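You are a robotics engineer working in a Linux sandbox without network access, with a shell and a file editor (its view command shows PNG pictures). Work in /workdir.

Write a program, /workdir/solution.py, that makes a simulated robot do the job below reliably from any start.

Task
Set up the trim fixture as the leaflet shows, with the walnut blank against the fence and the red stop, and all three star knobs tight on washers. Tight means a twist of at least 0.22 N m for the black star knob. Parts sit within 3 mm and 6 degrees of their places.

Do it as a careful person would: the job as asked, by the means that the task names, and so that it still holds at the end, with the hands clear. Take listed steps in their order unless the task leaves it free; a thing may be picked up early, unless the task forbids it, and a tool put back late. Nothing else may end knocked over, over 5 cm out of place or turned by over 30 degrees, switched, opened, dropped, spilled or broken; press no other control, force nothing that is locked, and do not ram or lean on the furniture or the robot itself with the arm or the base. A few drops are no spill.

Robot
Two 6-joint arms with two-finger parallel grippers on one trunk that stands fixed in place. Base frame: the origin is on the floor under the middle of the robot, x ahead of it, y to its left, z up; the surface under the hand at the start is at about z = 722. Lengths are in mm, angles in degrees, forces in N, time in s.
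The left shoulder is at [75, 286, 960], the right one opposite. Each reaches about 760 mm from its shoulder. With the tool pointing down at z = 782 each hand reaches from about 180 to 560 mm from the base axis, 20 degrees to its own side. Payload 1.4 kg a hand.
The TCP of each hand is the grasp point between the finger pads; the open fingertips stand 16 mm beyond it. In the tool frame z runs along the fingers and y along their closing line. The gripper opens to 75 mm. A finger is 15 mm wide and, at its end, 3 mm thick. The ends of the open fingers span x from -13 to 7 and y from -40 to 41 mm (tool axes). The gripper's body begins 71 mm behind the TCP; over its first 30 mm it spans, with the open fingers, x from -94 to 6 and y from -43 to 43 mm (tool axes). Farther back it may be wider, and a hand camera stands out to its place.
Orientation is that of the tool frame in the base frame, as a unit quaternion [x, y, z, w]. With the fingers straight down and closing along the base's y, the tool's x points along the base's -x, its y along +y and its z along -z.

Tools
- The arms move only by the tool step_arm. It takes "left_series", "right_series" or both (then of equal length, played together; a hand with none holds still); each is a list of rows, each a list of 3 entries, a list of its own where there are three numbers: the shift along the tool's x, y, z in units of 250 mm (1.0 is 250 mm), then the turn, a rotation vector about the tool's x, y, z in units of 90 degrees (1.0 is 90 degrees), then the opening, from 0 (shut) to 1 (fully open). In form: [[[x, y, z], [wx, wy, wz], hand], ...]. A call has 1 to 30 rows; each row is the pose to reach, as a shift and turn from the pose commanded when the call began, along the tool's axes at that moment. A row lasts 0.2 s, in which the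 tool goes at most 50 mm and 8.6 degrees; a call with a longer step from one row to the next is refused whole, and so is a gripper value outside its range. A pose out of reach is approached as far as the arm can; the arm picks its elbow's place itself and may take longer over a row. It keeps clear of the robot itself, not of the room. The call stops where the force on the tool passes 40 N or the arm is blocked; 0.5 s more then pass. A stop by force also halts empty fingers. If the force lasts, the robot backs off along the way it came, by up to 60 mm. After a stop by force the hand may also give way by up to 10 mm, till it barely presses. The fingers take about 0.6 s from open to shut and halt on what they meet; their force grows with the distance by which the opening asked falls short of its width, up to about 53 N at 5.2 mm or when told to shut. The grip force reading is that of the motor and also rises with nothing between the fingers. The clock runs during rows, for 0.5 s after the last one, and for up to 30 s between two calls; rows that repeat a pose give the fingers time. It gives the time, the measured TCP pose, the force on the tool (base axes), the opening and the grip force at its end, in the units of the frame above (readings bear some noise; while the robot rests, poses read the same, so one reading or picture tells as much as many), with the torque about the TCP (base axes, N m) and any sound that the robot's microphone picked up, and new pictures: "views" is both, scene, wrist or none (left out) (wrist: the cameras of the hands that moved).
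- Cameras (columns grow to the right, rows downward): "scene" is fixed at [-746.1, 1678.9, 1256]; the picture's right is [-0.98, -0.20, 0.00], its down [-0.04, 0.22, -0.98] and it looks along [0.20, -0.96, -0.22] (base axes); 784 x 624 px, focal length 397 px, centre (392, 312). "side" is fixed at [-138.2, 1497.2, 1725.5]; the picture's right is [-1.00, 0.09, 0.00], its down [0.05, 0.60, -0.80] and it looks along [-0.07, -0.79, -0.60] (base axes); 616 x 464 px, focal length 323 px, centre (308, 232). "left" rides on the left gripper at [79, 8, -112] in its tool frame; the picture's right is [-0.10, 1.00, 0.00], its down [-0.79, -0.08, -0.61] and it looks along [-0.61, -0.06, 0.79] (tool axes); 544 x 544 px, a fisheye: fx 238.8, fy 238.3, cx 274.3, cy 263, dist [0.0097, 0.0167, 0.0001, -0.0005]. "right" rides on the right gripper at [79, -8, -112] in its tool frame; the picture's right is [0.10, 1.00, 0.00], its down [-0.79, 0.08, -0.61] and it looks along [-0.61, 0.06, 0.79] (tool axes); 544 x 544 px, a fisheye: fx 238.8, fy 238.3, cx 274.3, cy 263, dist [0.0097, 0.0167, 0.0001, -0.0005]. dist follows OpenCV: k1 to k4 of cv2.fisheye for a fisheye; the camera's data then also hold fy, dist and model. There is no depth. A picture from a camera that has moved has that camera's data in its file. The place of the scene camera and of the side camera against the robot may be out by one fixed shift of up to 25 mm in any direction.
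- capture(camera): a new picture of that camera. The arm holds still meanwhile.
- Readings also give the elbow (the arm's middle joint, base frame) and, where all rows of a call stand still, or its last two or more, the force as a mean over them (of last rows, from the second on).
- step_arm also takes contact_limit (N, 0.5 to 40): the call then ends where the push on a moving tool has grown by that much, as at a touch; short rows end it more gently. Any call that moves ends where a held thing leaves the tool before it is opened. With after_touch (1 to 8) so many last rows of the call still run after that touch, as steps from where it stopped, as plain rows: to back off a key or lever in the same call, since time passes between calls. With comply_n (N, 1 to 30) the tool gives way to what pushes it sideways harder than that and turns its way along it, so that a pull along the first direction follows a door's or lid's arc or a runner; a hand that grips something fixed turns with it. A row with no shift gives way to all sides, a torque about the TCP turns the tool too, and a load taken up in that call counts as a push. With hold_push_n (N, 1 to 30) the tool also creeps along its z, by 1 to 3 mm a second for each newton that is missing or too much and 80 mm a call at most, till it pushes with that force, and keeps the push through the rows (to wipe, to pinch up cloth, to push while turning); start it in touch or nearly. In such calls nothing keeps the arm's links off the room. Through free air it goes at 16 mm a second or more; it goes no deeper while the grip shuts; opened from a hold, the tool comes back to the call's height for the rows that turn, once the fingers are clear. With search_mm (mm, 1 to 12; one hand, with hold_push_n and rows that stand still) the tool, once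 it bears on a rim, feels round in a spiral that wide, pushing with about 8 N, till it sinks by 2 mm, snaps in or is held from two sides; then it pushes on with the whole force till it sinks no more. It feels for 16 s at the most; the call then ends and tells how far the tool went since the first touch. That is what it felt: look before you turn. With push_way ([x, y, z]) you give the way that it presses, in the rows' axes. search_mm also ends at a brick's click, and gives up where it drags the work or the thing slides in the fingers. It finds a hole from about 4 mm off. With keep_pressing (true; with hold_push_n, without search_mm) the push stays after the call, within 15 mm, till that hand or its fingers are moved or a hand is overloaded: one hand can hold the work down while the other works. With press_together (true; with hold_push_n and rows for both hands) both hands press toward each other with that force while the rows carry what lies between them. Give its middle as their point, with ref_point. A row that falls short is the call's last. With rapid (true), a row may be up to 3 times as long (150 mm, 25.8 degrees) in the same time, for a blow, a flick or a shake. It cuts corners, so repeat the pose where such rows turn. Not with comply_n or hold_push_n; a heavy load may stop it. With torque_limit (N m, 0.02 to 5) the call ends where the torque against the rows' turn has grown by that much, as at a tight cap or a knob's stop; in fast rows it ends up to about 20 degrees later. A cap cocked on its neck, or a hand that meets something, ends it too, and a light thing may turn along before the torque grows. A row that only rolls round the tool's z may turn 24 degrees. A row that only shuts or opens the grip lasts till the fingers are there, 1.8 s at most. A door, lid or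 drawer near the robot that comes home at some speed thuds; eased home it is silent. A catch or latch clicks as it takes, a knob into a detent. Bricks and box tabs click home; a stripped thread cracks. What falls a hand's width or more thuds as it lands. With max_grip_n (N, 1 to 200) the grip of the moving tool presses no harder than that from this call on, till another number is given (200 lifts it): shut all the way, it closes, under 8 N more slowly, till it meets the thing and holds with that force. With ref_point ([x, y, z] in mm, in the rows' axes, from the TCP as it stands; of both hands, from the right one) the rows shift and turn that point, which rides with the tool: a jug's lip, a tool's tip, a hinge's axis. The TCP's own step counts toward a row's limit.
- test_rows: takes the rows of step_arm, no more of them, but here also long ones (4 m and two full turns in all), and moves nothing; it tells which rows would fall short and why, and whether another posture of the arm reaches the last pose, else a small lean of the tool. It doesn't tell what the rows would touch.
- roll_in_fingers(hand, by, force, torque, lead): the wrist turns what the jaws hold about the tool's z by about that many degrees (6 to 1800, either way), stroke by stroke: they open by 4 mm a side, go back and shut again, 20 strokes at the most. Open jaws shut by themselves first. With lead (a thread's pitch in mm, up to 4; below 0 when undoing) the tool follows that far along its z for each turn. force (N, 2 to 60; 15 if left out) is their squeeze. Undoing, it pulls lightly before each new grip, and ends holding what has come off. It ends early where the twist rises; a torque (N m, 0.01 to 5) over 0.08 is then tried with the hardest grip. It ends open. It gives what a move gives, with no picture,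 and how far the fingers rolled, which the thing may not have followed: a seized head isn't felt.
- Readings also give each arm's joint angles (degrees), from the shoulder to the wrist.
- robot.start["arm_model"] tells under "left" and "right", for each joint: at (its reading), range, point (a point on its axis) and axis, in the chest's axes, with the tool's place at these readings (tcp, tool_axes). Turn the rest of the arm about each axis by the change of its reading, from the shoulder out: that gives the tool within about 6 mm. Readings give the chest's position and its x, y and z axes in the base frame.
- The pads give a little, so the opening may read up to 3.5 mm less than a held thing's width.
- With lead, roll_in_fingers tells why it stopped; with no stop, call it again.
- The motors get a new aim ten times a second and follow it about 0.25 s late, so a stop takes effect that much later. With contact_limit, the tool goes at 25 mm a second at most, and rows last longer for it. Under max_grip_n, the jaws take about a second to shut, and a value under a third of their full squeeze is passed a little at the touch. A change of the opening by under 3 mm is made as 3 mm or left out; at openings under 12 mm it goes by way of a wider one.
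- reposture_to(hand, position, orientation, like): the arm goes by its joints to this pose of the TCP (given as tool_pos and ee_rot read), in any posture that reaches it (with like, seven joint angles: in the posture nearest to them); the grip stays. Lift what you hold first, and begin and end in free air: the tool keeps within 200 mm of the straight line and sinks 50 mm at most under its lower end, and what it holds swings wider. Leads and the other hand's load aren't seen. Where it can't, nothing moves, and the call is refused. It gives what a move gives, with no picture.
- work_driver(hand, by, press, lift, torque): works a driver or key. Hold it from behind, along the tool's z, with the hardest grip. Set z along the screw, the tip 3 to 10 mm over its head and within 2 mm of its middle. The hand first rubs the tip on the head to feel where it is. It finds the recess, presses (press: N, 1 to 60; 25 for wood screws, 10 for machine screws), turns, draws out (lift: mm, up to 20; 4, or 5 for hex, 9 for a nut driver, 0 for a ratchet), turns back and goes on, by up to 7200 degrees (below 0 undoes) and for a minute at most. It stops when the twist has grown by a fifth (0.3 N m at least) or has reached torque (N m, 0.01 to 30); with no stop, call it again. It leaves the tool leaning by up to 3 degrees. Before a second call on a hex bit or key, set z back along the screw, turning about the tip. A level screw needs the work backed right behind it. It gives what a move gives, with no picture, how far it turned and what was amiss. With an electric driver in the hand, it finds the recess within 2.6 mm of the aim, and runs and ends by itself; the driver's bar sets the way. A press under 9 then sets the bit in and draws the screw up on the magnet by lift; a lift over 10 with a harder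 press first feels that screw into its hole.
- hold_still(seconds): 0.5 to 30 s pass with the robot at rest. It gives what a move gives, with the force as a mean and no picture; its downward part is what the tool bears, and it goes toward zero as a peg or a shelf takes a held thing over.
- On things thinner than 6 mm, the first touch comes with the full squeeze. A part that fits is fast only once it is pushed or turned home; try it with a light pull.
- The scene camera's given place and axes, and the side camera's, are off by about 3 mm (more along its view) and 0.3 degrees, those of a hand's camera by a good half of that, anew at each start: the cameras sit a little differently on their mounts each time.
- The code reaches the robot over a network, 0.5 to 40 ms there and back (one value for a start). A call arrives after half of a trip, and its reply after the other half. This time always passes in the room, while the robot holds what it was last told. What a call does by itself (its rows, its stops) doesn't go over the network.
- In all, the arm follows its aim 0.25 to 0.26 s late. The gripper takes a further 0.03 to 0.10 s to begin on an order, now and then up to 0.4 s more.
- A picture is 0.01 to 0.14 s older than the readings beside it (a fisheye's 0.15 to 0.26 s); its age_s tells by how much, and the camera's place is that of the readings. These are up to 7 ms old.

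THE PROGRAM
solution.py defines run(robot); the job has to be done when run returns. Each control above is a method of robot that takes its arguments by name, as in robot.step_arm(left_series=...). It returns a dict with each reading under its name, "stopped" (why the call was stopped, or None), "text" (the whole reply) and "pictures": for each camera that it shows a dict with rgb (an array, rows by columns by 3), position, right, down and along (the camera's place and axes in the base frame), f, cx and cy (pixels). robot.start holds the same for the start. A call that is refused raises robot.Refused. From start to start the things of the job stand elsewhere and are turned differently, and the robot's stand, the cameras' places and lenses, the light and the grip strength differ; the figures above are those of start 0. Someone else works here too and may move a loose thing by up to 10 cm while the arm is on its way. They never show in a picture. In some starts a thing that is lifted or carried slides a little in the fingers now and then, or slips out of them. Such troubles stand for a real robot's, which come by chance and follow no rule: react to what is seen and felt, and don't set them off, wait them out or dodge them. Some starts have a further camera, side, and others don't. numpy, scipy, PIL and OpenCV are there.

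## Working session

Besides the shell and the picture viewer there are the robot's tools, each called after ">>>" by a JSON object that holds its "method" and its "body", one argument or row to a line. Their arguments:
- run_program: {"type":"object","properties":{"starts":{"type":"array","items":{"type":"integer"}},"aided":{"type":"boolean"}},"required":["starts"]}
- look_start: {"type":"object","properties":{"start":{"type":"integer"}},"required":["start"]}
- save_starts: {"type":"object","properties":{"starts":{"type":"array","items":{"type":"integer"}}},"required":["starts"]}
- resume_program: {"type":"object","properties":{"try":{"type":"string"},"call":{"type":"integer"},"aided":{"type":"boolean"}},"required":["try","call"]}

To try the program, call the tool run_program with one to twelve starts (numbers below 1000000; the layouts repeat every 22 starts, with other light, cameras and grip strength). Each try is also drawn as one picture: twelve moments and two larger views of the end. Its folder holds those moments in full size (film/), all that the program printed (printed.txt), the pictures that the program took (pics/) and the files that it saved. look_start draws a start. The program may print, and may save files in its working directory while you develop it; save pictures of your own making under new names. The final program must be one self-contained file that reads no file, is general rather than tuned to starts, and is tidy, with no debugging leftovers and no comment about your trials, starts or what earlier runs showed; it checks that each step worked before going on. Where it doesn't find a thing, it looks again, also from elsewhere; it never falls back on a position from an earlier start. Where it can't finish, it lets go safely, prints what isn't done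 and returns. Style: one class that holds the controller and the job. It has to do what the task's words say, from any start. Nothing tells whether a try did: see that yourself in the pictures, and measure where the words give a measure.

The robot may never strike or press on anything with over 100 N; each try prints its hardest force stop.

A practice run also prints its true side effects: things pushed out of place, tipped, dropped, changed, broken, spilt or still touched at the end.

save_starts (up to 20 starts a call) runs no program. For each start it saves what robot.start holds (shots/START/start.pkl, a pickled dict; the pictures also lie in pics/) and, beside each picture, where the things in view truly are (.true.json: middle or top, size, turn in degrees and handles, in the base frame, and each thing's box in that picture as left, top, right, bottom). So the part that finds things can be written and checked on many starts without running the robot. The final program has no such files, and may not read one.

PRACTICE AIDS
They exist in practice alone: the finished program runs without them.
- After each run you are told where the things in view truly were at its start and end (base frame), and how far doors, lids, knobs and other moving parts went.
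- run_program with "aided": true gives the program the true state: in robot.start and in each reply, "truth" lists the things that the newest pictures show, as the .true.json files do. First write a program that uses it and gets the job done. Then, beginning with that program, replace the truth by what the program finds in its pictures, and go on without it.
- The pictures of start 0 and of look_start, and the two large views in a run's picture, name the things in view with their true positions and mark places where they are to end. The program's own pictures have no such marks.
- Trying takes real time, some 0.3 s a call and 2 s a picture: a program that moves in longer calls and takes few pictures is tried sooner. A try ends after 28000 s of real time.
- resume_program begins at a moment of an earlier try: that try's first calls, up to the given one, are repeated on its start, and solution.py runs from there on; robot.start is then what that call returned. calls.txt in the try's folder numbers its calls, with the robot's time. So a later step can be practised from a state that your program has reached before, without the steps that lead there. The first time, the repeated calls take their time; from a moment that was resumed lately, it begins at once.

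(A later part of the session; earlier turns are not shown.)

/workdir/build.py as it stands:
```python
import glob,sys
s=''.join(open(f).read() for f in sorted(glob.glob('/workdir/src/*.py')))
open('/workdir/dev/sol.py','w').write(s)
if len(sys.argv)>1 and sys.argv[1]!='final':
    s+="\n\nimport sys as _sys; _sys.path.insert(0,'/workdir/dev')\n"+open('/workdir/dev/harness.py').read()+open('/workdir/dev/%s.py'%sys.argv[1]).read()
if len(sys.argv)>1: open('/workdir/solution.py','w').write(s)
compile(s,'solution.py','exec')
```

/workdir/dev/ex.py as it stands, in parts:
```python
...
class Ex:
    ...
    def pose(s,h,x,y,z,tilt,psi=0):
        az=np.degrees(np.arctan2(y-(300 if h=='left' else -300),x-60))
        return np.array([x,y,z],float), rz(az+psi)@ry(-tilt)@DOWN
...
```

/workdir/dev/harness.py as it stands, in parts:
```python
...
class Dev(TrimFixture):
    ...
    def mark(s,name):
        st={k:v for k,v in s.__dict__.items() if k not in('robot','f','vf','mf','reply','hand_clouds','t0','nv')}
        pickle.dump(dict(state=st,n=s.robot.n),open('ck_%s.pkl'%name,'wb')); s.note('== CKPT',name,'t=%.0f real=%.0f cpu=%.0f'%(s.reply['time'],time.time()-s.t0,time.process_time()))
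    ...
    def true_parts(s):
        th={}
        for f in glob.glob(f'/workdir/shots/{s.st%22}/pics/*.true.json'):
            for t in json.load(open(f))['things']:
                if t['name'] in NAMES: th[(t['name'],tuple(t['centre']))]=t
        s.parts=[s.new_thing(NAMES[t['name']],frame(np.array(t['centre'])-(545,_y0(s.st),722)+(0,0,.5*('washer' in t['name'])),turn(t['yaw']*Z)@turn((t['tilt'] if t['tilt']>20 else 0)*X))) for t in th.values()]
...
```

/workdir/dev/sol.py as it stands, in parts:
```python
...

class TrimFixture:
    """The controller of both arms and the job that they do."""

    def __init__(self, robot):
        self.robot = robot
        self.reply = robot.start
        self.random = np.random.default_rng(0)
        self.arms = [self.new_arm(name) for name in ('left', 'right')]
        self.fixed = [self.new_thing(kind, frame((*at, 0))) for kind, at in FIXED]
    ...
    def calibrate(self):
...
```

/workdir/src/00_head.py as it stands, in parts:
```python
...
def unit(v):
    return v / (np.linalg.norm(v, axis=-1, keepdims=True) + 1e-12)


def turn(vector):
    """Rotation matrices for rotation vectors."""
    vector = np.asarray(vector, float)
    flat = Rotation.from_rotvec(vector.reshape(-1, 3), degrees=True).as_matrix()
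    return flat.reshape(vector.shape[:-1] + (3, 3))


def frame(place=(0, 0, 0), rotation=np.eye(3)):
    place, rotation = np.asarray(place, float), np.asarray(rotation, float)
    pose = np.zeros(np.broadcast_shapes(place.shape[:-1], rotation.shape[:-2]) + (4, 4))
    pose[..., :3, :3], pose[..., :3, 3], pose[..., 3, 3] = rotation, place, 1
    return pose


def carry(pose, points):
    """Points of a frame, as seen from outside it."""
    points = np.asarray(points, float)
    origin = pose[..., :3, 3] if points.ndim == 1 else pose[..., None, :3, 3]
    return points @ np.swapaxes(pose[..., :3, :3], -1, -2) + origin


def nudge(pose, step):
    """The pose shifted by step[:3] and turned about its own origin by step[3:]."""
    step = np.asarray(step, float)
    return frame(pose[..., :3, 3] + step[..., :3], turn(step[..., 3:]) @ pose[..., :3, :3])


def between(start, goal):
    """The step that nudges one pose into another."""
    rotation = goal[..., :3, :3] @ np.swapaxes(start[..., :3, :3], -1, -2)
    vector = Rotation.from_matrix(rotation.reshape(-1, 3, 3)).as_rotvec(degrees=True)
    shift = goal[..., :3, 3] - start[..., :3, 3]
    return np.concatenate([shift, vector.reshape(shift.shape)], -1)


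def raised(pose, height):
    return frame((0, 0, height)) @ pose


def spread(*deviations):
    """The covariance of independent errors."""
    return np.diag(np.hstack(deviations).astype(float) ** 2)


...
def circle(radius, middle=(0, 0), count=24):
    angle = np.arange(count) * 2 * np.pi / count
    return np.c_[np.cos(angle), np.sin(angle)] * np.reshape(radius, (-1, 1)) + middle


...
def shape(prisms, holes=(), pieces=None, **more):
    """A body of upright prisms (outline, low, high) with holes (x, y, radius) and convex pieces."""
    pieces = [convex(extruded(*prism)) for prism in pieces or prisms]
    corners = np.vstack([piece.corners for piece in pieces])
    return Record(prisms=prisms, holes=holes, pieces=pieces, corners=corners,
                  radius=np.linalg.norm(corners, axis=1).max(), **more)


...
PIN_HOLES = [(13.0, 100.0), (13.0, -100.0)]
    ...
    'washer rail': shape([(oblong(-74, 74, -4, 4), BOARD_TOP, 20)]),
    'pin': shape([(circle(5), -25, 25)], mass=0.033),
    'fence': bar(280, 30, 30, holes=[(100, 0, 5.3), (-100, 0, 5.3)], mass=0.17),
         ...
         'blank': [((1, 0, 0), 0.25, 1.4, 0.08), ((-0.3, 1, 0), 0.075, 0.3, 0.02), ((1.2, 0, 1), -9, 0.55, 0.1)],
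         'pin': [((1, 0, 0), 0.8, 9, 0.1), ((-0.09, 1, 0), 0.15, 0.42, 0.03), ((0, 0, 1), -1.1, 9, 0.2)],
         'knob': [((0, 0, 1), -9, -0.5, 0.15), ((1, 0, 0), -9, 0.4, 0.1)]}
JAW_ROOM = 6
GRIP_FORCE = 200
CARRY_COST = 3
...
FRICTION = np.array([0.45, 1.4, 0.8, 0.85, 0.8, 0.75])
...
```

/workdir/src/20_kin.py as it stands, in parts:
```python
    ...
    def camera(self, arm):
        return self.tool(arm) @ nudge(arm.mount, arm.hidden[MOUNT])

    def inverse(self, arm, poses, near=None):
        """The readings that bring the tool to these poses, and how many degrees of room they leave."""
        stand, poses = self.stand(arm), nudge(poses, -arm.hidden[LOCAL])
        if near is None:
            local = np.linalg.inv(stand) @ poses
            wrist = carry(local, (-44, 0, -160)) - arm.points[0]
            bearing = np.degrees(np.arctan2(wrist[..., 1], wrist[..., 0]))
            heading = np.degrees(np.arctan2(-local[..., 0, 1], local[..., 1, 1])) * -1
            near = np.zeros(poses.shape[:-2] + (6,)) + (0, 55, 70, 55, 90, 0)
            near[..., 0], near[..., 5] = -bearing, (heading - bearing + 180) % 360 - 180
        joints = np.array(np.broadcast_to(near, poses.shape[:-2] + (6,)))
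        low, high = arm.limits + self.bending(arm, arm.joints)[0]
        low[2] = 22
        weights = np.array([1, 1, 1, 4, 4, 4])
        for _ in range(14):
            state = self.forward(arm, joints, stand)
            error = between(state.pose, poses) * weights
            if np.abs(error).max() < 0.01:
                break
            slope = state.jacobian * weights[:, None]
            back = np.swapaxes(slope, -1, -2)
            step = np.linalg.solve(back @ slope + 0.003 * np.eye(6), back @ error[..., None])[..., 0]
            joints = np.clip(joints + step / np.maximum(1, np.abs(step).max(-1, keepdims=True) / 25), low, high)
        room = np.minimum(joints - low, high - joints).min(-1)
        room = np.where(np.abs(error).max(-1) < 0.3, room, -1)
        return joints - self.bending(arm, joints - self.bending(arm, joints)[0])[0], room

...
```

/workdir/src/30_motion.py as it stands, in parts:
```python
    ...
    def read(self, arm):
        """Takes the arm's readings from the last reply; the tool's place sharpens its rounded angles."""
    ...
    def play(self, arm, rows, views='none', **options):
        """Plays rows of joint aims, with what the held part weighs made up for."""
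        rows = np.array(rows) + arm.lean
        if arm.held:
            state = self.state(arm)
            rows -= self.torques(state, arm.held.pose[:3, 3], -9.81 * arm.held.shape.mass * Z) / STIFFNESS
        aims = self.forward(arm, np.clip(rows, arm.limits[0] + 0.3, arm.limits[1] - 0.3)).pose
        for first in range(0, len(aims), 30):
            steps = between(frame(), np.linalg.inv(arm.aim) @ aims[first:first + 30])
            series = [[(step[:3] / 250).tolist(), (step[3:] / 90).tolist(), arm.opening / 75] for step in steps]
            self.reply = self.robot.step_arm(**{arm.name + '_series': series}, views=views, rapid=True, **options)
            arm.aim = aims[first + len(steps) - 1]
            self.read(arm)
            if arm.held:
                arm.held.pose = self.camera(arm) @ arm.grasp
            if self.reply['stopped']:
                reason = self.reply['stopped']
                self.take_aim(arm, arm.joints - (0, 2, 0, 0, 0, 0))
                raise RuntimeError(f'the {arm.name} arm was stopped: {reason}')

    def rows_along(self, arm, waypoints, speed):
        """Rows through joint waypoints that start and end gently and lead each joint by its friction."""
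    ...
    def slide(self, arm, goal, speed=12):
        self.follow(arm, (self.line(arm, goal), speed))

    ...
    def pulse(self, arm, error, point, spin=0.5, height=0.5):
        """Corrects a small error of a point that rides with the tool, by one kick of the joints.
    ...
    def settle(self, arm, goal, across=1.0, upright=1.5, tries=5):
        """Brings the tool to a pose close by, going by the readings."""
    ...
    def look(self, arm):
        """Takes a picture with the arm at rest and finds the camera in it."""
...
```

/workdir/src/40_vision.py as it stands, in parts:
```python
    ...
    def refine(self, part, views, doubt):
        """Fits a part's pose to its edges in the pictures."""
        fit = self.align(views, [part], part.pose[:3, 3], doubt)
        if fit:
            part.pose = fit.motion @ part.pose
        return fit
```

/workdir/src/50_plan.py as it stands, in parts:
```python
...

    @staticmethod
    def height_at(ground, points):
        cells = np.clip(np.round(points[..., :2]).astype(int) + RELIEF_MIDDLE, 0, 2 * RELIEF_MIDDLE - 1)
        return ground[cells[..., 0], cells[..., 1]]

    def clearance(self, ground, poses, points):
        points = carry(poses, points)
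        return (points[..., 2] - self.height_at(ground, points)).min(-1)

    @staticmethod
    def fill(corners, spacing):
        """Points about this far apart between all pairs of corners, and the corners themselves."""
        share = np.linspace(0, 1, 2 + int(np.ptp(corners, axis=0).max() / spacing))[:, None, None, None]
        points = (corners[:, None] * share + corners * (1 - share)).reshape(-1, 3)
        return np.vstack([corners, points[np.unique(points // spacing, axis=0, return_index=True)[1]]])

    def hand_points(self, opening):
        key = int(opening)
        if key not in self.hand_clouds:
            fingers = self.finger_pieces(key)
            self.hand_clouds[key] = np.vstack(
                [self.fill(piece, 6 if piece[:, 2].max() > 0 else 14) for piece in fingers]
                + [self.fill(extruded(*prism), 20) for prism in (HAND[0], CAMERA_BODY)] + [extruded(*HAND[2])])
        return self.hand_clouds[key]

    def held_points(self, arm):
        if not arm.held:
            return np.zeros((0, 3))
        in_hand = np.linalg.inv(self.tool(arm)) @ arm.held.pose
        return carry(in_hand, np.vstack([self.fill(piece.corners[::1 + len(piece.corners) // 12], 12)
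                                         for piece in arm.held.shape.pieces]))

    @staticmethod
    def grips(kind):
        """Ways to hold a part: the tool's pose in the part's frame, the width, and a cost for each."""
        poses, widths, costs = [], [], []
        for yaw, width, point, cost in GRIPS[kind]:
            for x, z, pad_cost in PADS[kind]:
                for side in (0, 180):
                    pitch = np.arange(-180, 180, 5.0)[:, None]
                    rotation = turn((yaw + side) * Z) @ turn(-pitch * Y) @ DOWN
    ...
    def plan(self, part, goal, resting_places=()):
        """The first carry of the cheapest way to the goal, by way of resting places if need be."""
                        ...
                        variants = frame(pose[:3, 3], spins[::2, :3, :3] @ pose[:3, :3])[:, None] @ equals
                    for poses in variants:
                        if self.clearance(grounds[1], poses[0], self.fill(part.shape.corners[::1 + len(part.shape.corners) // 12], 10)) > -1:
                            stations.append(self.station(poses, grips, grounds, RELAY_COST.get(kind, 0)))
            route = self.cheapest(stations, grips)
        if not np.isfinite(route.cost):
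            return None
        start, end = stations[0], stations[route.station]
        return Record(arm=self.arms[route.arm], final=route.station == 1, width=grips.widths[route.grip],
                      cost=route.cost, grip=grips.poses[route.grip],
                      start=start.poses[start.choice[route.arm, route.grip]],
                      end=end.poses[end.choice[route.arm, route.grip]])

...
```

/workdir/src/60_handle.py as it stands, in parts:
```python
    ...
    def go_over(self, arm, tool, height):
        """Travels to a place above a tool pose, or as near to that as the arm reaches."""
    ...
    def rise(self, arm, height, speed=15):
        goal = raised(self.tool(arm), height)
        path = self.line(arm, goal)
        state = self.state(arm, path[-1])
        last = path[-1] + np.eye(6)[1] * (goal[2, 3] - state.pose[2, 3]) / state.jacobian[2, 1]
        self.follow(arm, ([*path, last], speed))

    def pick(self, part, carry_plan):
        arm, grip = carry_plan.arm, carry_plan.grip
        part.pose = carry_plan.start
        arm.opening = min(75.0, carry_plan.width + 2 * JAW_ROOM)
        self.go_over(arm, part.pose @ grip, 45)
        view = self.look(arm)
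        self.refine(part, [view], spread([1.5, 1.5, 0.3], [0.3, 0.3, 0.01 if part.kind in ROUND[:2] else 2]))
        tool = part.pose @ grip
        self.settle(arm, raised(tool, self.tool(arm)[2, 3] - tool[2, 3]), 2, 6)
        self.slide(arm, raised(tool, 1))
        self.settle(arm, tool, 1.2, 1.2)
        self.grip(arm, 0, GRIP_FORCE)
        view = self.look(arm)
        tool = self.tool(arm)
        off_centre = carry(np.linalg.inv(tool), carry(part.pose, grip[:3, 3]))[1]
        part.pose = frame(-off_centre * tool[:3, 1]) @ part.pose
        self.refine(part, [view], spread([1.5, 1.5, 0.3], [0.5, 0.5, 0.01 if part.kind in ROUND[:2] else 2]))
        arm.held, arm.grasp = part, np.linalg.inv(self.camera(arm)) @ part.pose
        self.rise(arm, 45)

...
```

View /tmp/a.png

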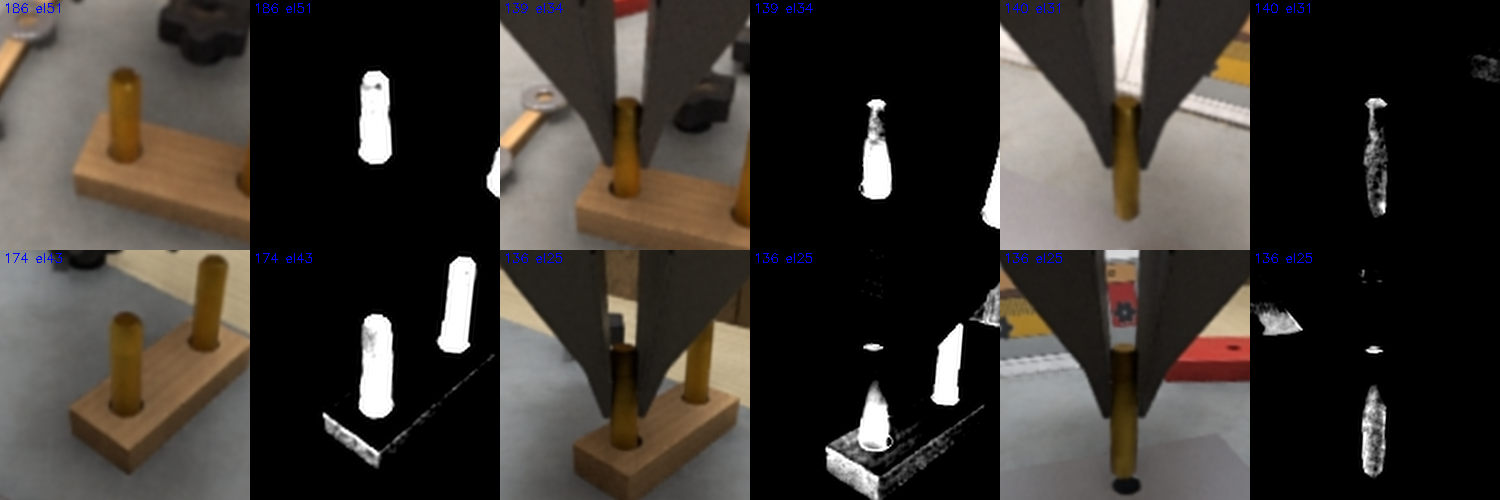

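```bash
cd /workdir; python3 - <<'E'
import re
def sub(f,a,b):
    s=open(f).read(); assert a in s,(f,a); open(f,'w').write(s.replace(a,b,1))
sub('src/00_head.py',"shape([(circle(5), -25, 25)], mass=0.033)","shape([(circle(5), -24.6, 24.6)], mass=0.033)")
sub('src/00_head.py',"((-0.09, 1, 0), 0.15, 0.42, 0.03), ((0, 0, 1), -1.1, 9, 0.2)]","((-0.09, 1, 0), 0.09, 0.45, 0.03), ((0, 0, 1), -1.3, 9, 0.2)]")
sub('src/00_head.py',"JAW_ROOM = 6\n","""
# How a part goes on: its heights over the seat where it enters and where it is let go,
# and how many mm a degree of its turn matters.
FITS = {'pin': (17.8, 4, 0.02), 'fence': (32.2, 2, 1.8), 'stop': (32.2, 2, 0.5), 'blank': (0, 0, 1.0),
        'featherboard': (32.2, 19, 0.9), 'washer': (16.2, 5, 0.02), 'knob': (13.2, 0, 0.02)}
JAW_ROOM = 6
""")
sub('src/00_head.py',"class TrimFixture:","""class Mishap(Exception):
    \"\"\"A step did not go as it should.\"\"\"


class TrimFixture:""")
sub('src/20_kin.py',"low[2] = 22","low[2] = 28")
sub('src/20_kin.py',"room = np.minimum(joints - low, high - joints).min(-1)","room = np.minimum(joints - low, high - joints)\n        room = np.minimum(room.min(-1), np.maximum(room[..., 2] - 7, 0))")
sub('src/30_motion.py',"raise RuntimeError(","raise Mishap(")
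s=open('src/60_handle.py').read()
i=s.index("    def pick(self")
s=s[:i]+'''    @staticmethod
    def pose_doubt(part, shift, height, tilt, spin):
        """The covariance of a part's pose; a round part's turn about its own axis can't be seen."""
        doubt = spread(shift, shift, height, tilt, tilt, spin)
        if part.kind in ('pin', 'washer'):
            across = np.eye(3) - 0.999 * np.outer(part.pose[:3, 2], part.pose[:3, 2])
            doubt[3:, 3:] = across @ doubt[3:, 3:] @ across
        return doubt

    def pick(self, part, move):
        arm, grip = move.arm, move.grip
        part.pose = move.start
        arm.opening = min(75.0, move.width + 2 * JAW_ROOM)
        self.go_over(arm, part.pose @ grip, 45)
        view = self.look(arm)
        self.refine(part, [view], self.pose_doubt(part, 1.5, 0.3, 0.3, 2))
        tool = part.pose @ grip
        self.settle(arm, raised(tool, self.tool(arm)[2, 3] - tool[2, 3]), 2, 6)
        self.slide(arm, raised(tool, 1))
        self.settle(arm, tool, 1.2, 1.2)
        self.grip(arm, 0, GRIP_FORCE)
        self.note('gripped', arm.width, between(self.tool(arm), tool))
        if not -4 < arm.width - move.width < 3:
            raise Mishap(f'the jaws missed the {part.kind}')
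        view = self.look(arm)
        self.centre_in_jaws(arm, part, grip)
        self.refine(part, [view], self.pose_doubt(part, 1.0, 0.3, 0.5, 1))
        arm.held, arm.grasp, arm.held_width = part, np.linalg.inv(self.camera(arm)) @ part.pose, arm.width
        self.rise(arm, 45)

    def centre_in_jaws(self, arm, part, grip):
        """Moves a part's pose as shutting jaws move the part: to their middle and square to them."""
        tool, planned = self.tool(arm), part.pose @ grip
        if part.kind not in ('pin', 'washer'):
            twist = np.degrees(np.arcsin(np.cross(planned[:3, 1], tool[:3, 1])[2]))
            planned = nudge(planned, (0, 0, 0, 0, 0, twist))
        level = unit(tool[:3, 1] * (1, 1, 0))
        planned[:3, 3] += level * ((tool[:3, 3] - planned[:3, 3]) @ tool[:3, 1])
        part.pose = planned @ np.linalg.inv(grip)

    def see_held(self, arm, doubt=0.5):
        """Looks at the held part again, since it may have slid in the fingers."""
        part = arm.held
        if arm.width < arm.held_width - 5:
            raise Mishap(f'the {part.kind} slipped out of the fingers')
        view = self.look(arm)
        fit = self.refine(part, [view], self.pose_doubt(part, doubt, doubt, doubt, doubt))
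        arm.grasp = np.linalg.inv(self.camera(arm)) @ part.pose
        return fit

    def tool_for(self, arm, pose):
        """The tool's pose that brings the held part to this one."""
        return pose @ np.linalg.inv(arm.held.pose) @ self.tool(arm)

    def let_go(self, arm, room=3):
        arm.held = None
        self.grip(arm, arm.width + 2 * room + 2, GRIP_FORCE)

    def line_up(self, arm, entry, gap):
        """Steers the held part, picture by picture, to where the shoulder alone lowers it into its entry."""
        part = arm.held
        spin = FITS[part.kind][2]
        mouth = -Z * np.sign(entry[2, 2]) * np.abs(part.shape.corners[:, 2]).max()
        for attempt in range(9):
            self.see_held(arm)
            state, point = self.state(arm), carry(part.pose, mouth)
            fall = np.cross(state.axes[1], point - state.points[1])
            target = carry(entry, mouth)
            height = point[2] - target[2]
            aim = height if abs(height - gap) < 2 else gap
            error = np.r_[target + fall / fall[2] * aim - point, between(part.pose, entry)[3:]]
            self.note('line', attempt, error, height)
            slack = 0.4 + 0.05 * attempt
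            if np.hypot(*error[:2]) < slack and abs(error[5]) * spin < slack and aim == height \\
                    and np.hypot(*error[3:5]) < 1.0:
                break
            goal, riding = frame(point + error[:3], turn(error[3:])), np.linalg.inv(part.pose) @ frame(point)
            for kick in range(3):
                now = part.pose @ riding
                left = between(now, goal)
                if kick and np.hypot(*left[:2]) < 0.4 and abs(left[2]) < 1.5 and abs(left[5]) * spin < 0.4:
                    break
                self.pulse(arm, left, now[:3, 3], spin, 0.4)
        return height

    def lower(self, arm, gap, goal):
        """Lowers the tool softly: over the gap by the shoulder alone, which never strays, then straight."""
        start, shoulder = arm.joints, np.eye(6)[1]
        step = shoulder * gap / -self.state(arm).jacobian[2, 1]
        rows = [start + shoulder * FRICTION + step * share for share in (0, 0.3, 0.6, 0.85, 1, 1)]
        end = self.inverse(arm, goal, start)[0]
        rows += self.rows_along(arm, [start + step, end], 4)
        self.play(arm, rows + [rows[-1]] * 2 + [end])

    def enter(self, arm, entry):
        """Gets the held part started on its pins or studs or in its hole."""
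        part = arm.held
        self.go_over(arm, self.tool_for(arm, entry), 22)
        self.see_held(arm)
        self.slide(arm, self.tool_for(arm, raised(entry, 6)))
        for attempt in range(7):
            shift = turn(attempt * 137 * Z) @ X * 0.6 * attempt ** 0.5
            height = self.line_up(arm, frame(shift) @ entry, 4)
            self.lower(arm, height + 3, self.tool_for(arm, raised(entry, -9)))
            self.see_held(arm)
            self.note('entered', between(entry, part.pose), arm.force)
            if part.pose[2, 3] < entry[2, 3] - 3.5:
                return
            self.rise(arm, 7, 4)
        raise Mishap(f'the {part.kind} would not go on')

    def sink(self, arm, goal):
        """Takes the held part straight down to a pose, a little at a time, as long as it follows."""
        part = arm.held
        for _ in range(6):
            left = part.pose[2, 3] - goal[2, 3]
            if left < 1.5:
                break
            self.slide(arm, self.tool_for(arm, raised(goal, max(0, left - 10))), 4)
            self.note('sunk', between(goal, part.pose), arm.force)
            if part.pose[2, 3] - goal[2, 3] > left - 1:
                break

    def put_down(self, arm, pose):
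        part = arm.held
        self.go_over(arm, self.tool_for(arm, pose), 25)
        self.see_held(arm)
        self.slide(arm, self.tool_for(arm, raised(pose, 5)))
        self.settle(arm, self.tool_for(arm, raised(pose, 4)), 3, 2)
        self.lower(arm, part.pose[2, 3] - pose[2, 3], self.tool_for(arm, raised(pose, -2)))
        self.see_held(arm)
        self.note('put', between(pose, part.pose), arm.force)
        self.let_go(arm)
        part.pose = frame((*part.pose[:2, 3], pose[2, 3]), turn(between(pose, part.pose)[5] * Z) @ pose[:3, :3])
        self.rise(arm, 45)

    def note(self, *words):
        pass

'''
open('src/60_handle.py','w').write(s)
sub('src/50_plan.py',"final=route.station == 1, width","station=route.station, width")
E
cat > dev/e2.py <<'E'
def bring(c,part,seat,rests=()):
    lift,release,_=FITS[part.kind]
    for _ in range(5):
        m=c.plan(part,raised(seat,release),rests)
        if not m: raise Mishap('no plan '+part.kind)
        arm=m.arm; c.note('PLAN',part.kind,arm.name,m.cost,m.station,'tilt',np.degrees(np.arccos(-(m.start@m.grip)[2,2])),np.degrees(np.arccos(-(m.end@m.grip)[2,2])))
        c.pick(part,m)
        if m.station>1+len(rests): c.put_down(arm,m.end); continue
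        s=m.end if m.station>1 else raised(m.end,-release)
        if part.kind=='blank':
            c.put_down(arm,s); return arm
        if part.kind=='knob': return arm,s
        c.enter(arm,raised(s,lift)); c.sink(arm,raised(s,release)); c.let_go(arm); part.pose=s
        v=c.look(arm); c.refine(part,[v],c.pose_doubt(part,.5,3,.5,1)); c.note('SEATED',part.kind,between(s,part.pose))
        c.rise(arm,45)
        if m.station==1: part.placed=True; return arm
def run(robot):
    c=Dev(robot)
    try:
        c.true_parts(); c.calibrate(); c.mark('cal')
        get=lambda k:max([t for t in c.parts if t.kind==k and not t.placed],key=lambda t:t.pose[1,3])
        holes=[frame((*h,37)) for h in PIN_HOLES]
        bring(c,get('pin'),holes[0],holes[1:]); bring(c,get('pin'),holes[1]); c.mark('pins')
        bring(c,get('fence'),frame((13,0,44.8),turn(90*Z))); c.mark('fence')
        bring(c,get('stop'),frame((-38.2,-112,37.8),turn(-90*Z))); c.mark('stop')
        bring(c,get('blank'),frame((-19,21,39.8),turn(90*Z))); c.mark('blank')
    except Exception: c.note(traceback.format_exc()); print(traceback.format_exc()[-300:])
E
python3 build.py e2; cat dev/t23.py; python3 tab.py | head -30
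```

```text
from off import *
import sys
def goals():
    g=[('pin',frame((*PIN_HOLES[0],37))),('pin',frame((*PIN_HOLES[1],37))),('fence',frame((13,0,PLATE_TOP+15),turn(90*Z))),('stop',frame((STUDS[2][0]+13,-112,PLATE_TOP+8),turn(-90*Z))),('blank',frame((-20,22,PLATE_TOP+10),turn(90*Z))),('featherboard',frame((-59+14.6,35,PLATE_TOP+8+16),turn(-90*Z)))]
    g+=[('washer',frame((*s,PLATE_TOP+17.5+5))) for s in STUDS]+[('knob',frame((*s,PLATE_TOP+19+12))) for s in STUDS]
    return g
def setup(st):
    c=start(st); c.parts=truths(st)
    for a in c.arms: a.stand=frame((-545,-y0(st),-722))
    for t in c.parts:
        if t.kind=='knob' and t.tilt>20: t.pose=t.pose@frame(rotation=turn(t.tilt*X))
    return c
if __name__=='__main__':
  for st in map(int,sys.argv[1:]):
    c=setup(st); o=[]; t0=time.time()
    for kind,goal in goals():
        part=max([t for t in c.parts if t.kind==kind and not t.placed],key=lambda t:t.pose[1,3]-t.pose[0,3]*.01); s=kind[:2]+':'
        for k in range(5):
            p=c.plan(part,goal,[frame((*PIN_HOLES[1],37))] if kind=='pin' and goal[1,3]>0 and part.pose[1,3]<-120 else [])
            if not p: s+='NONE'; break
            a,b=p.start@p.grip,p.end@p.grip; th=lambda T:np.degrees(np.arctan2(-T[2,0],-T[2,2]))
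            s+='%s%d/%d%s(%d,%d)'%(p.arm.name[0].upper(),th(a),th(b),'w%d'%p.width if kind=='stop' else '',c.inverse(p.arm,a)[1],c.inverse(p.arm,b)[1])
            part.pose=p.end
            if p.final: break
        part.pose=goal; part.placed=True
        if kind=='blank': part.pose=frame((12,0,0))@goal
        if kind=='featherboard': part.pose=raised(goal,-16)
        o.append(s)
    print(st,y0(st),'%.0fs'%(time.time()-t0),' '.join(o),flush=True)
== start 0 [263.4, 64.4, 1008.6] [335.3, -207.4, 954.2] [0.0, -0.1, 959.9] [[1.0, 0.0, 0.0], [0.0, 1.0, 0.0], [0.0, 0.0, 1.0]] ['scene', 'right', 'left', 'side']
    beech fence bar [545.0, 345.0, 749.0] [280.0, 30.0, 30.0] 0.0 0 [734.0, 764.0] {}
    black star knob [443.0, -48.0, 746.0] [40.0, 35.0, 24.0] -74.0 0 [734.0, 758.0] {}
    black star knob [530.0, -195.0, 746.0] [40.0, 35.0, 24.0] 0.0 0 [734.0, 758.0] {}
    black star knob [558.0, -314.0, 734.0] [40.0, 35.0, 24.0] -119.0 180 [722.0, 746.0] {}
    brass dowel pin [460.0, -227.0, 759.0] [10.0, 10.0, 50.0] -90.0 0 [734.0, 784.0] {}
    brass dowel pin [460.0, -183.0, 759.0] [10.0, 10.0, 50.0] -90.0 0 [734.0, 784.0] {}
    fixture parts board [545.0, 140.0, 735.0] [800.0, 320.0, 26.0] -90.0 0 [722.0, 748.0] {}
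    red stop block [631.0, -106.0, 742.0] [44.0, 70.0, 16.0] -156.0 0 [734.0, 750.0] {}
    studded fixture plate [510.0, 140.0, 759.0] [300.0, 140.0, 50.0] -90.0 0 [734.0, 784.0] {}
    thick steel washer [460.0, -122.0, 743.0] [24.0, 23.0, 3.0] -90.0 0 [742.0, 745.0] {}
    thick steel washer [515.0, -122.0, 743.0] [24.0, 23.0, 3.0] -90.0 0 [742.0, 745.0] {}
    thick steel washer [570.0, -122.0, 743.0] [24.0, 23.0, 3.0] -90.0 0 [742.0, 745.0] {}
    walnut edging blank [600.0, 418.0, 744.0] [220.0, 12.0, 20.0] -178.0 0 [734.0, 754.0] {}
    yellow featherboard [592.0, 501.0, 742.0] [150.0, 59.0, 16.0] -158.0 0 [734.0, 750.0] {}
== start 1 [313.0, 112.0, 954.5] [295.1, -151.7, 1016.5] [0.0, 0.0, 960.1] [[1.0, 0.0, 0.0], [0.0, 1.0, 0.0], [0.0, 0.0, 1.0]] ['scene', 'right', 'left', 'side']
    beech fence bar [545.0, 345.0, 749.0] [280.0, 30.0, 30.0] 0.0 0 [734.0, 764.0] {}
    black star knob [412.0, -77.0, 746.0] [40.0, 35.0, 24.0] -177.0 0 [734.0, 758.0] {}
    black star knob [579.0, -179.0, 746.0] [40.0, 35.0, 24.0] 58.0 0 [734.0, 758.0] {}
    black star knob [644.0, -277.0, 737.0] [40.0, 35.0, 24.0] 152.0 53 [709.0, 765.0] {}
    brass dowel pin [460.0, -227.0, 759.0] [10.0, 10.0, 50.0] -90.0 0 [734.0, 784.0] {}
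    brass dowel pin [460.0, -183.0, 759.0] [10.0, 10.0, 50.0] -90.0 0 [734.0, 784.0] {}
    fixture parts board [545.0, 140.0, 735.0] [800.0, 320.0, 26.0] -90.0 0 [722.0, 748.0] {}
    red stop block [654.0, 36.0, 742.0] [44.0, 70.0, 16.0] -144.0 0 [734.0, 750.0] {}
    studded fixture plate [510.0, 140.0, 759.0] [300.0, 140.0, 50.0] -90.0 0 [734.0, 784.0] {}
    thick steel washer [460.0, -122.0, 743.0] [24.0, 23.0, 3.0] -90.0 0 [742.0, 745.0] {}
    thick steel washer [515.0, -122.0, 743.0] [24.0, 23.0, 3.0] -90.0 0 [742.0, 745.0] {}
    thick steel washer [570.0, -122.0, 743.0] [24.0, 23.0, 3.0] -90.0 0 [742.0, 745.0] {}
    walnut edging blank [545.0, 405.0, 744.0] [220.0, 12.0, 20.0] 0.0 0 [734.0, 754.0] {}
    yellow featherboard [584.0, 504.0, 742.0] [150.0, 59.0, 16.0] -165.0 0 [734.0, 750.0] {}Traceback (most recent call last):
  File "<stdin>", line 13, in <module>
  File "<stdin>", line 3, in sub
AssertionError: ('src/00_head.py', 'class TrimFixture:')
Traceback (most recent call last):
  File "/workdir/tab.py", line 11, in <module>
    t=th[k]; print('   ',t['name'],t['centre'],t['size'],t['yaw'],t['tilt'],t['foot_top_z'],{a:b for a,b in t.items() if a not in('name','centre','size','yaw','tilt','foot_top_z','box')})
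             ~~~~~^^^^^^^^^^^^^^^^^^^^^^^^^^^^^^^^^^^^^^^^^^^^^^^^^^^^^^^^^^^^^^^^^^^^^^^^^^^^^^^^^^^^^^^^^^^^^^^^^^^^^^^^^^^^^^^^^^^^^^^^^^^^^^^^^^^^^^^^^^^^^^^^^^^^^^^^^^^^^^^^^^^^^^^^^
BrokenPipeError: [Errno 32] Broken pipe
```

```bash
cd /workdir; cat > dev/ed.py <<'E'
import glob
def sub(a,b,n=1):
    """replace a by b in whichever src file holds it; only warns"""
    fs=[f for f in sorted(glob.glob('/workdir/src/*.py')) if a in open(f).read()]
    if len(fs)!=1 or (n==1 and open(fs[0]).read().count(a)!=1): print('!! SUB FAILED',len(fs),repr(a[:70])); return
    s=open(fs[0]).read(); open(fs[0],'w').write(s.replace(a,b))
def meth(name,text):
    """replace a whole method (text includes its def line); empty text deletes it"""
    import re
    for f in sorted(glob.glob('/workdir/src/*.py')):
        s=open(f).read(); m=re.search(r'(    @staticmethod\n)?    def %s\(.*?\n(?=    def |    @static|    # [A-Z]|\Z)'%name,s,re.S)
        if m: open(f,'w').write(s[:m.start()]+(text.strip('\n')+'\n\n' if text else '')+s[m.end():]); return
    print('!! METH FAILED',name)
E
PYTHONPATH=dev python3 - <<'E'
from ed import *
sub("class TrimFixture:","""class Mishap(Exception):
    \"\"\"A step did not go as it should.\"\"\"


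class TrimFixture:""")
sub("low[2] = 22","low[2] = 28")
sub("room = np.minimum(joints - low, high - joints).min(-1)","room = np.minimum(joints - low, high - joints)\n        room = np.minimum(room.min(-1), np.maximum(room[..., 2] - 7, 0))")
sub("raise RuntimeError(","raise Mishap(")
sub("final=route.station == 1, width","station=route.station, width")
s=open('src/60_handle.py').read(); open('src/60_handle.py','w').write(s[:s.index("    def pick(self")])
E
cat > src/62_parts.py <<'E'
    @staticmethod
    def pose_doubt(part, shift, height, tilt, spin):
        """The covariance of a part's pose; a round part's turn about its own axis can't be seen."""
        doubt = spread(shift, shift, height, tilt, tilt, spin)
        if part.kind in ('pin', 'washer'):
            across = np.eye(3) - 0.999 * np.outer(part.pose[:3, 2], part.pose[:3, 2])
            doubt[3:, 3:] = across @ doubt[3:, 3:] @ across
        return doubt

    def pick(self, part, move):
        arm, grip = move.arm, move.grip
        part.pose = move.start
        arm.opening = min(75.0, move.width + 2 * JAW_ROOM)
        self.go_over(arm, part.pose @ grip, 45)
        view = self.look(arm)
        self.refine(part, [view], self.pose_doubt(part, 1.5, 0.3, 0.3, 2))
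        tool = part.pose @ grip
        self.settle(arm, raised(tool, self.tool(arm)[2, 3] - tool[2, 3]), 2, 6)
        self.slide(arm, raised(tool, 1))
        self.settle(arm, tool, 1.2, 1.2)
        self.grip(arm, 0, GRIP_FORCE)
        self.note('gripped', arm.width, between(self.tool(arm), tool))
        if not -4 < arm.width - move.width < 3:
            raise Mishap(f'the jaws missed the {part.kind}')
        view = self.look(arm)
        self.centre_in_jaws(arm, part, grip)
        self.refine(part, [view], self.pose_doubt(part, 1.0, 0.3, 0.5, 1))
        arm.held, arm.grasp, arm.held_width = part, np.linalg.inv(self.camera(arm)) @ part.pose, arm.width
        self.rise(arm, 45)

    def centre_in_jaws(self, arm, part, grip):
        """Moves a part's pose as shutting jaws move the part: to their middle and square to them."""
        tool, planned = self.tool(arm), part.pose @ grip
        if part.kind not in ('pin', 'washer'):
            twist = np.degrees(np.arcsin(np.cross(planned[:3, 1], tool[:3, 1])[2]))
            planned = nudge(planned, (0, 0, 0, 0, 0, twist))
        level = unit(tool[:3, 1] * (1, 1, 0))
        planned[:3, 3] += level * ((tool[:3, 3] - planned[:3, 3]) @ tool[:3, 1])
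        part.pose = planned @ np.linalg.inv(grip)

    def see_held(self, arm, doubt=0.5):
        """Looks at the held part again, since it may have slid in the fingers."""
        part = arm.held
        if arm.width < arm.held_width - 5:
            raise Mishap(f'the {part.kind} slipped out of the fingers')
        view = self.look(arm)
        fit = self.refine(part, [view], self.pose_doubt(part, doubt, doubt, doubt, doubt))
        arm.grasp = np.linalg.inv(self.camera(arm)) @ part.pose
        return fit

    def tool_for(self, arm, pose):
        """The tool's pose that brings the held part to this one."""
        return pose @ np.linalg.inv(arm.held.pose) @ self.tool(arm)

    def let_go(self, arm, room=3):
        arm.held = None
        self.grip(arm, arm.width + 2 * room + 2, GRIP_FORCE)

    def line_up(self, arm, entry, gap):
        """Steers the held part, picture by picture, to where the shoulder alone lowers it into its entry."""
        part = arm.held
        spin = FITS[part.kind][2]
        mouth = -Z * np.sign(entry[2, 2]) * np.abs(part.shape.corners[:, 2]).max()
        for attempt in range(9):
            self.see_held(arm)
            state, point = self.state(arm), carry(part.pose, mouth)
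            fall = np.cross(state.axes[1], point - state.points[1])
            target = carry(entry, mouth)
            height = point[2] - target[2]
            aim = height if abs(height - gap) < 2 else gap
            error = np.r_[target + fall / fall[2] * aim - point, between(part.pose, entry)[3:]]
            self.note('line', attempt, error, height)
            slack = 0.4 + 0.05 * attempt
            if np.hypot(*error[:2]) < slack and abs(error[5]) * spin < slack and aim == height \
                    and np.hypot(*error[3:5]) < 1.0:
                break
            goal, riding = frame(point + error[:3], turn(error[3:])), np.linalg.inv(part.pose) @ frame(point)
            for kick in range(3):
                now = part.pose @ riding
                left = between(now, goal)
                if kick and np.hypot(*left[:2]) < 0.4 and abs(left[2]) < 1.5 and abs(left[5]) * spin < 0.4:
                    break
                self.pulse(arm, left, now[:3, 3], spin, 0.4)
        return height

    def lower(self, arm, gap, goal):
        """Lowers the tool softly: over the gap by the shoulder alone, which never strays, then straight."""
        start, shoulder = arm.joints, np.eye(6)[1]
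        step = shoulder * gap / -self.state(arm).jacobian[2, 1]
        rows = [start + shoulder * FRICTION + step * share for share in (0, 0.3, 0.6, 0.85, 1, 1)]
        end = self.inverse(arm, goal, start)[0]
        rows += self.rows_along(arm, [start + step, end], 4)
        self.play(arm, rows + [rows[-1]] * 2 + [end])

    def enter(self, arm, entry):
        """Gets the held part started on its pins or studs or in its hole."""
        part = arm.held
        self.go_over(arm, self.tool_for(arm, entry), 22)
        self.see_held(arm)
        self.slide(arm, self.tool_for(arm, raised(entry, 6)))
        for attempt in range(7):
            shift = turn(attempt * 137 * Z) @ X * 0.6 * attempt ** 0.5
            height = self.line_up(arm, frame(shift) @ entry, 4)
            self.lower(arm, height + 3, self.tool_for(arm, raised(entry, -9)))
            self.see_held(arm)
            self.note('entered', between(entry, part.pose), arm.force)
            if part.pose[2, 3] < entry[2, 3] - 3.5:
                return
            self.rise(arm, 7, 4)
        raise Mishap(f'the {part.kind} would not go on')

    def sink(self, arm, goal):
        """Takes the held part straight down to a pose, a little at a time, as long as it follows."""
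        part = arm.held
        for _ in range(6):
            left = part.pose[2, 3] - goal[2, 3]
            if left < 1.5:
                break
            self.slide(arm, self.tool_for(arm, raised(goal, max(0, left - 10))), 4)
            self.note('sunk', between(goal, part.pose), arm.force)
            if part.pose[2, 3] - goal[2, 3] > left - 1:
                break

    def put_down(self, arm, pose):
        part = arm.held
        self.go_over(arm, self.tool_for(arm, pose), 25)
        self.see_held(arm)
        self.slide(arm, self.tool_for(arm, raised(pose, 5)))
        self.settle(arm, self.tool_for(arm, raised(pose, 4)), 3, 2)
        self.lower(arm, part.pose[2, 3] - pose[2, 3], self.tool_for(arm, raised(pose, -2)))
        self.see_held(arm)
        self.note('put', between(pose, part.pose), arm.force)
        self.let_go(arm)
        part.pose = frame((*part.pose[:2, 3], pose[2, 3]), turn(between(pose, part.pose)[5] * Z) @ pose[:3, :3])
        self.rise(arm, 45)

    def note(self, *words):
        pass

E
python3 build.py e2; cd dev; sed -i 's/if p.final: break/if p.station==1: break/' t23.py; export OMP_NUM_THREADS=1 OPENBLAS_NUM_THREADS=1; (python3 t23.py 0 1 2 3 4 5 6 7 8 9 10 > /tmp/p1 &  python3 t23.py 11 12 13 14 15 16 17 18 19 20 21 > /tmp/p2; wait); cat /tmp/p1 /tmp/p2
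```

```text
0 140 21s pi:L35/35(4,64) pi:R29/29(46,7) fe:L15/15(45,11) st:R29/29w70(10,39)L9/9w44(36,11) bl:L9/9(12,33) fe:L20/19(15,4)L-9/-9(40,22) wa:L25/25(9,60) wa:R29/29(63,8) wa:R19/19(24,19) kn:L15/15(22,55) kn:R29/29(64,5) kn:R45/-45(59,37)L44/-45(55,36)L9/9(40,9)
1 140 13s pi:L35/35(3,64) pi:R29/29(46,7) fe:L0/0(11,9) st:NONE bl:L5/5(22,12) fe:L15/15(14,7) wa:L25/25(9,60) wa:R29/29(63,8) wa:R19/19(24,19) kn:L9/9(9,46) kn:R29/29(45,5) kn:R-26/-27(4,22)R23/-25(20,16)
2 140 19s pi:L35/35(3,64) pi:R29/29(46,7) fe:L0/0(11,9) st:NONE bl:L5/5(22,12) fe:L15/15(13,7) wa:L25/25(9,60) wa:R29/29(63,8) wa:R19/19(24,20) kn:R0/36(46,14)R-27/25(21,51)L0/0(42,28) kn:R29/29(17,5) kn:R13/-34(28,18)
3 140 13s pi:L35/35(4,64) pi:R29/29(46,7) fe:L0/0(11,9) st:L35/35w44(13,31)L9/9w44(15,11) bl:L9/9(7,10) fe:L45/45(8,11)L0/0(42,17) wa:L25/25(9,60) wa:R29/29(63,8) wa:R19/19(24,19) kn:R-7/45(38,29)L0/0(42,28) kn:R29/29(37,5) kn:R20/19(33,18)
4 140 7s pi:L35/35(4,64) pi:R29/29(46,7) fe:L0/0(11,9) st:NONE bl:L5/5(22,12) fe:NONE wa:L25/25(9,60) wa:R29/29(63,8) wa:R19/19(24,19) kn:L14/15(19,55) kn:R29/29(15,5) kn:R19/19(24,18)
5 40 20s pi:R19/19(57,13)L35/35(14,57) pi:R19/19(57,13) fe:L25/25(62,6) st:R19/19w44(13,31)R5/5w44(21,13) bl:L9/9(39,11) fe:NONE wa:R29/29(45,13) wa:R-5/-5(11,6) wa:R9/9(10,24) kn:R-9/27(41,22)R-27/25(18,51)L0/0(42,14) kn:R25/25(9,33) kn:R5/5(25,13)
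6 240 9s pi:L19/19(12,41) pi:L25/25(4,40) fe:L9/9(17,18) st:L25/25w70(20,26)L5/5w44(43,20) bl:L5/5(14,31) fe:L45/45(12,31)L0/0(45,36) wa:L0/0(11,32) wa:L19/19(12,66) wa:L29/29(11,63) kn:L0/0(36,30) kn:R29/29(19,45)L0/0(42,29) kn:R35/35(60,18)
7 90 9s pi:R25/25(52,12)L29/29(19,54) pi:R25/25(51,12) fe:L5/5(23,51)L-9/-9(31,11) st:NONE bl:L5/5(15,8) fe:L0/0(15,45)L0/0(12,11) wa:L35/35(13,51) wa:R25/25(61,17) wa:R15/15(19,23) kn:L15/15(18,53) kn:R25/25(60,15) kn:R15/14(8,22)
8 140 7s pi:L35/35(4,64) pi:R29/29(46,7) fe:L0/0(11,9) st:R50/50w44(16,36)L9/9w44(59,11) bl:L5/5(22,12) fe:L40/40(32,31)L0/0(12,17) wa:L25/25(9,60) wa:R29/29(63,8) wa:R19/19(24,20) kn:L5/5(19,37) kn:R29/29(59,5) kn:R19/19(24,18)
9 190 10s pi:L29/29(17,58) pi:L35/35(8,50) fe:L9/9(24,13) st:NONE bl:L5/5(14,34) fe:L35/35(18,45)L9/9(57,19) wa:L19/19(19,65) wa:L25/25(5,62) wa:R25/25(26,14) kn:L5/5(20,39) kn:R34/35(13,39)L0/0(42,26) kn:R25/25(51,11)
10 140 9s pi:L35/35(4,64) pi:R29/29(46,7) fe:L15/15(45,11) st:NONE bl:L5/5(22,28) fe:L0/0(14,31) wa:L25/25(9,60) wa:R29/29(63,8) wa:R19/19(24,19) kn:L9/9(15,46) kn:R29/29(64,5) kn:R19/19(29,18)
11 140 9s pi:L35/35(4,64) pi:R29/29(46,7) fe:L0/0(11,9) st:NONE bl:L9/9(18,3) fe:L15/15(15,9) wa:L25/25(9,60) wa:R29/29(63,8) wa:R19/19(24,19) kn:L9/9(15,46) kn:R5/5(14,50)L0/0(43,16) kn:R18/-29(13,17)
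12 140 7s pi:L35/35(4,64) pi:R29/29(46,7) fe:L0/0(11,9) st:R40/40w70(9,36)L9/9w44(15,11) bl:L5/5(7,7) fe:L0/0(12,17) wa:L25/25(9,60) wa:R29/29(63,8) wa:R19/19(24,19) kn:L19/19(16,64) kn:R29/29(51,5) kn:R19/19(57,18)
13 40 9s pi:R19/19(57,13)L35/35(14,57) pi:R19/19(57,13) fe:L5/5(15,51)L-15/-15(20,8) st:L29/29w44(9,50)R5/5w44(53,13) bl:L5/5(7,16) fe:L5/5(42,15) wa:R29/29(45,13) wa:R-5/-5(11,7) wa:R9/9(10,25) kn:L29/29(20,63) kn:R19/19(61,21) kn:R25/25(20,53)
14 140 9s pi:L35/35(4,64) pi:R29/29(46,7) fe:L15/15(45,11) st:L40/40w44(11,33)L9/9w44(63,11) bl:L5/5(22,28) fe:L5/5(11,42)R19/19(11,15)L0/0(42,31) wa:L25/25(9,60) wa:R29/29(63,7) wa:R19/19(24,19) kn:L23/-25(62,13) kn:R29/29(62,4) kn:R25/25(10,30)
15 90 10s pi:R25/25(52,12)L29/29(19,54) pi:R25/25(51,12) fe:L5/5(17,51)L-9/-9(31,11) st:L40/40w44(7,42)R15/15w44(63,15) bl:L5/5(15,13) fe:L19/19(17,58)L0/0(44,23) wa:L35/35(13,51) wa:R25/25(61,17) wa:R15/15(19,23) kn:L29/29(7,58) kn:R25/25(55,15) kn:R19/19(18,33)
16 140 8s pi:L35/35(4,64) pi:R29/29(46,7) fe:L15/15(45,11) st:L35/35w44(11,55) bl:L5/5(22,28) fe:L29/29(13,52)L0/0(44,31) wa:L25/25(9,60) wa:R29/29(63,8) wa:R19/19(24,19) kn:L19/19(16,64) kn:R29/29(24,5) kn:R20/19(45,18)
17 240 8s pi:L19/19(12,41) pi:L25/25(4,41) fe:L9/9(17,18) st:NONE bl:L5/5(15,21) fe:L9/9(19,24) wa:L0/0(11,32) wa:L19/19(13,66) wa:L29/29(11,63) kn:L0/0(36,29) kn:R29/29(17,45)L0/0(42,29) kn:R35/35(59,18)
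18 140 13s pi:L35/35(4,64) pi:R29/29(46,7) fe:L15/15(45,11) st:L40/40w44(11,32)L9/9w44(62,11) bl:L5/5(18,31) fe:L9/9(14,36) wa:L25/25(9,60) wa:R29/29(63,8) wa:R19/19(24,19) kn:L0/0(12,28) kn:R29/29(54,5) kn:R14/-26(40,31)R23/-25(20,16)
19 190 10s pi:L29/29(17,58) pi:L35/35(8,50) fe:L9/9(28,13) st:NONE bl:L5/5(14,34) fe:L29/29(8,49)R0/0(45,43)L0/0(16,34) wa:L19/19(20,65) wa:L25/25(5,62) wa:R25/25(26,14) kn:L0/0(13,30) kn:R35/35(17,39)L0/0(43,26) kn:R25/25(47,11)
20 140 14s pi:L35/35(4,64) pi:R29/29(46,7) fe:L0/0(11,9) st:R40/40w70(9,36)L9/9w44(15,11) bl:L0/0(25,16) fe:NONE wa:L25/25(9,60) wa:R29/29(63,8) wa:R19/19(24,19) kn:L15/15(20,55) kn:R29/29(48,5) kn:R0/36(14,47)L18/-29(52,20)
21 140 8s pi:L35/35(4,64) pi:R29/29(46,7) fe:L15/15(45,11) st:R45/45w70(13,44)R19/19w44(58,13) bl:L5/5(22,28) fe:L-5/-5(22,18)L-5/-5(43,26) wa:L25/25(9,60) wa:R29/29(63,8) wa:R19/19(24,19) kn:L19/19(16,64) kn:R29/29(21,4) kn:R19/19(49,18)
```

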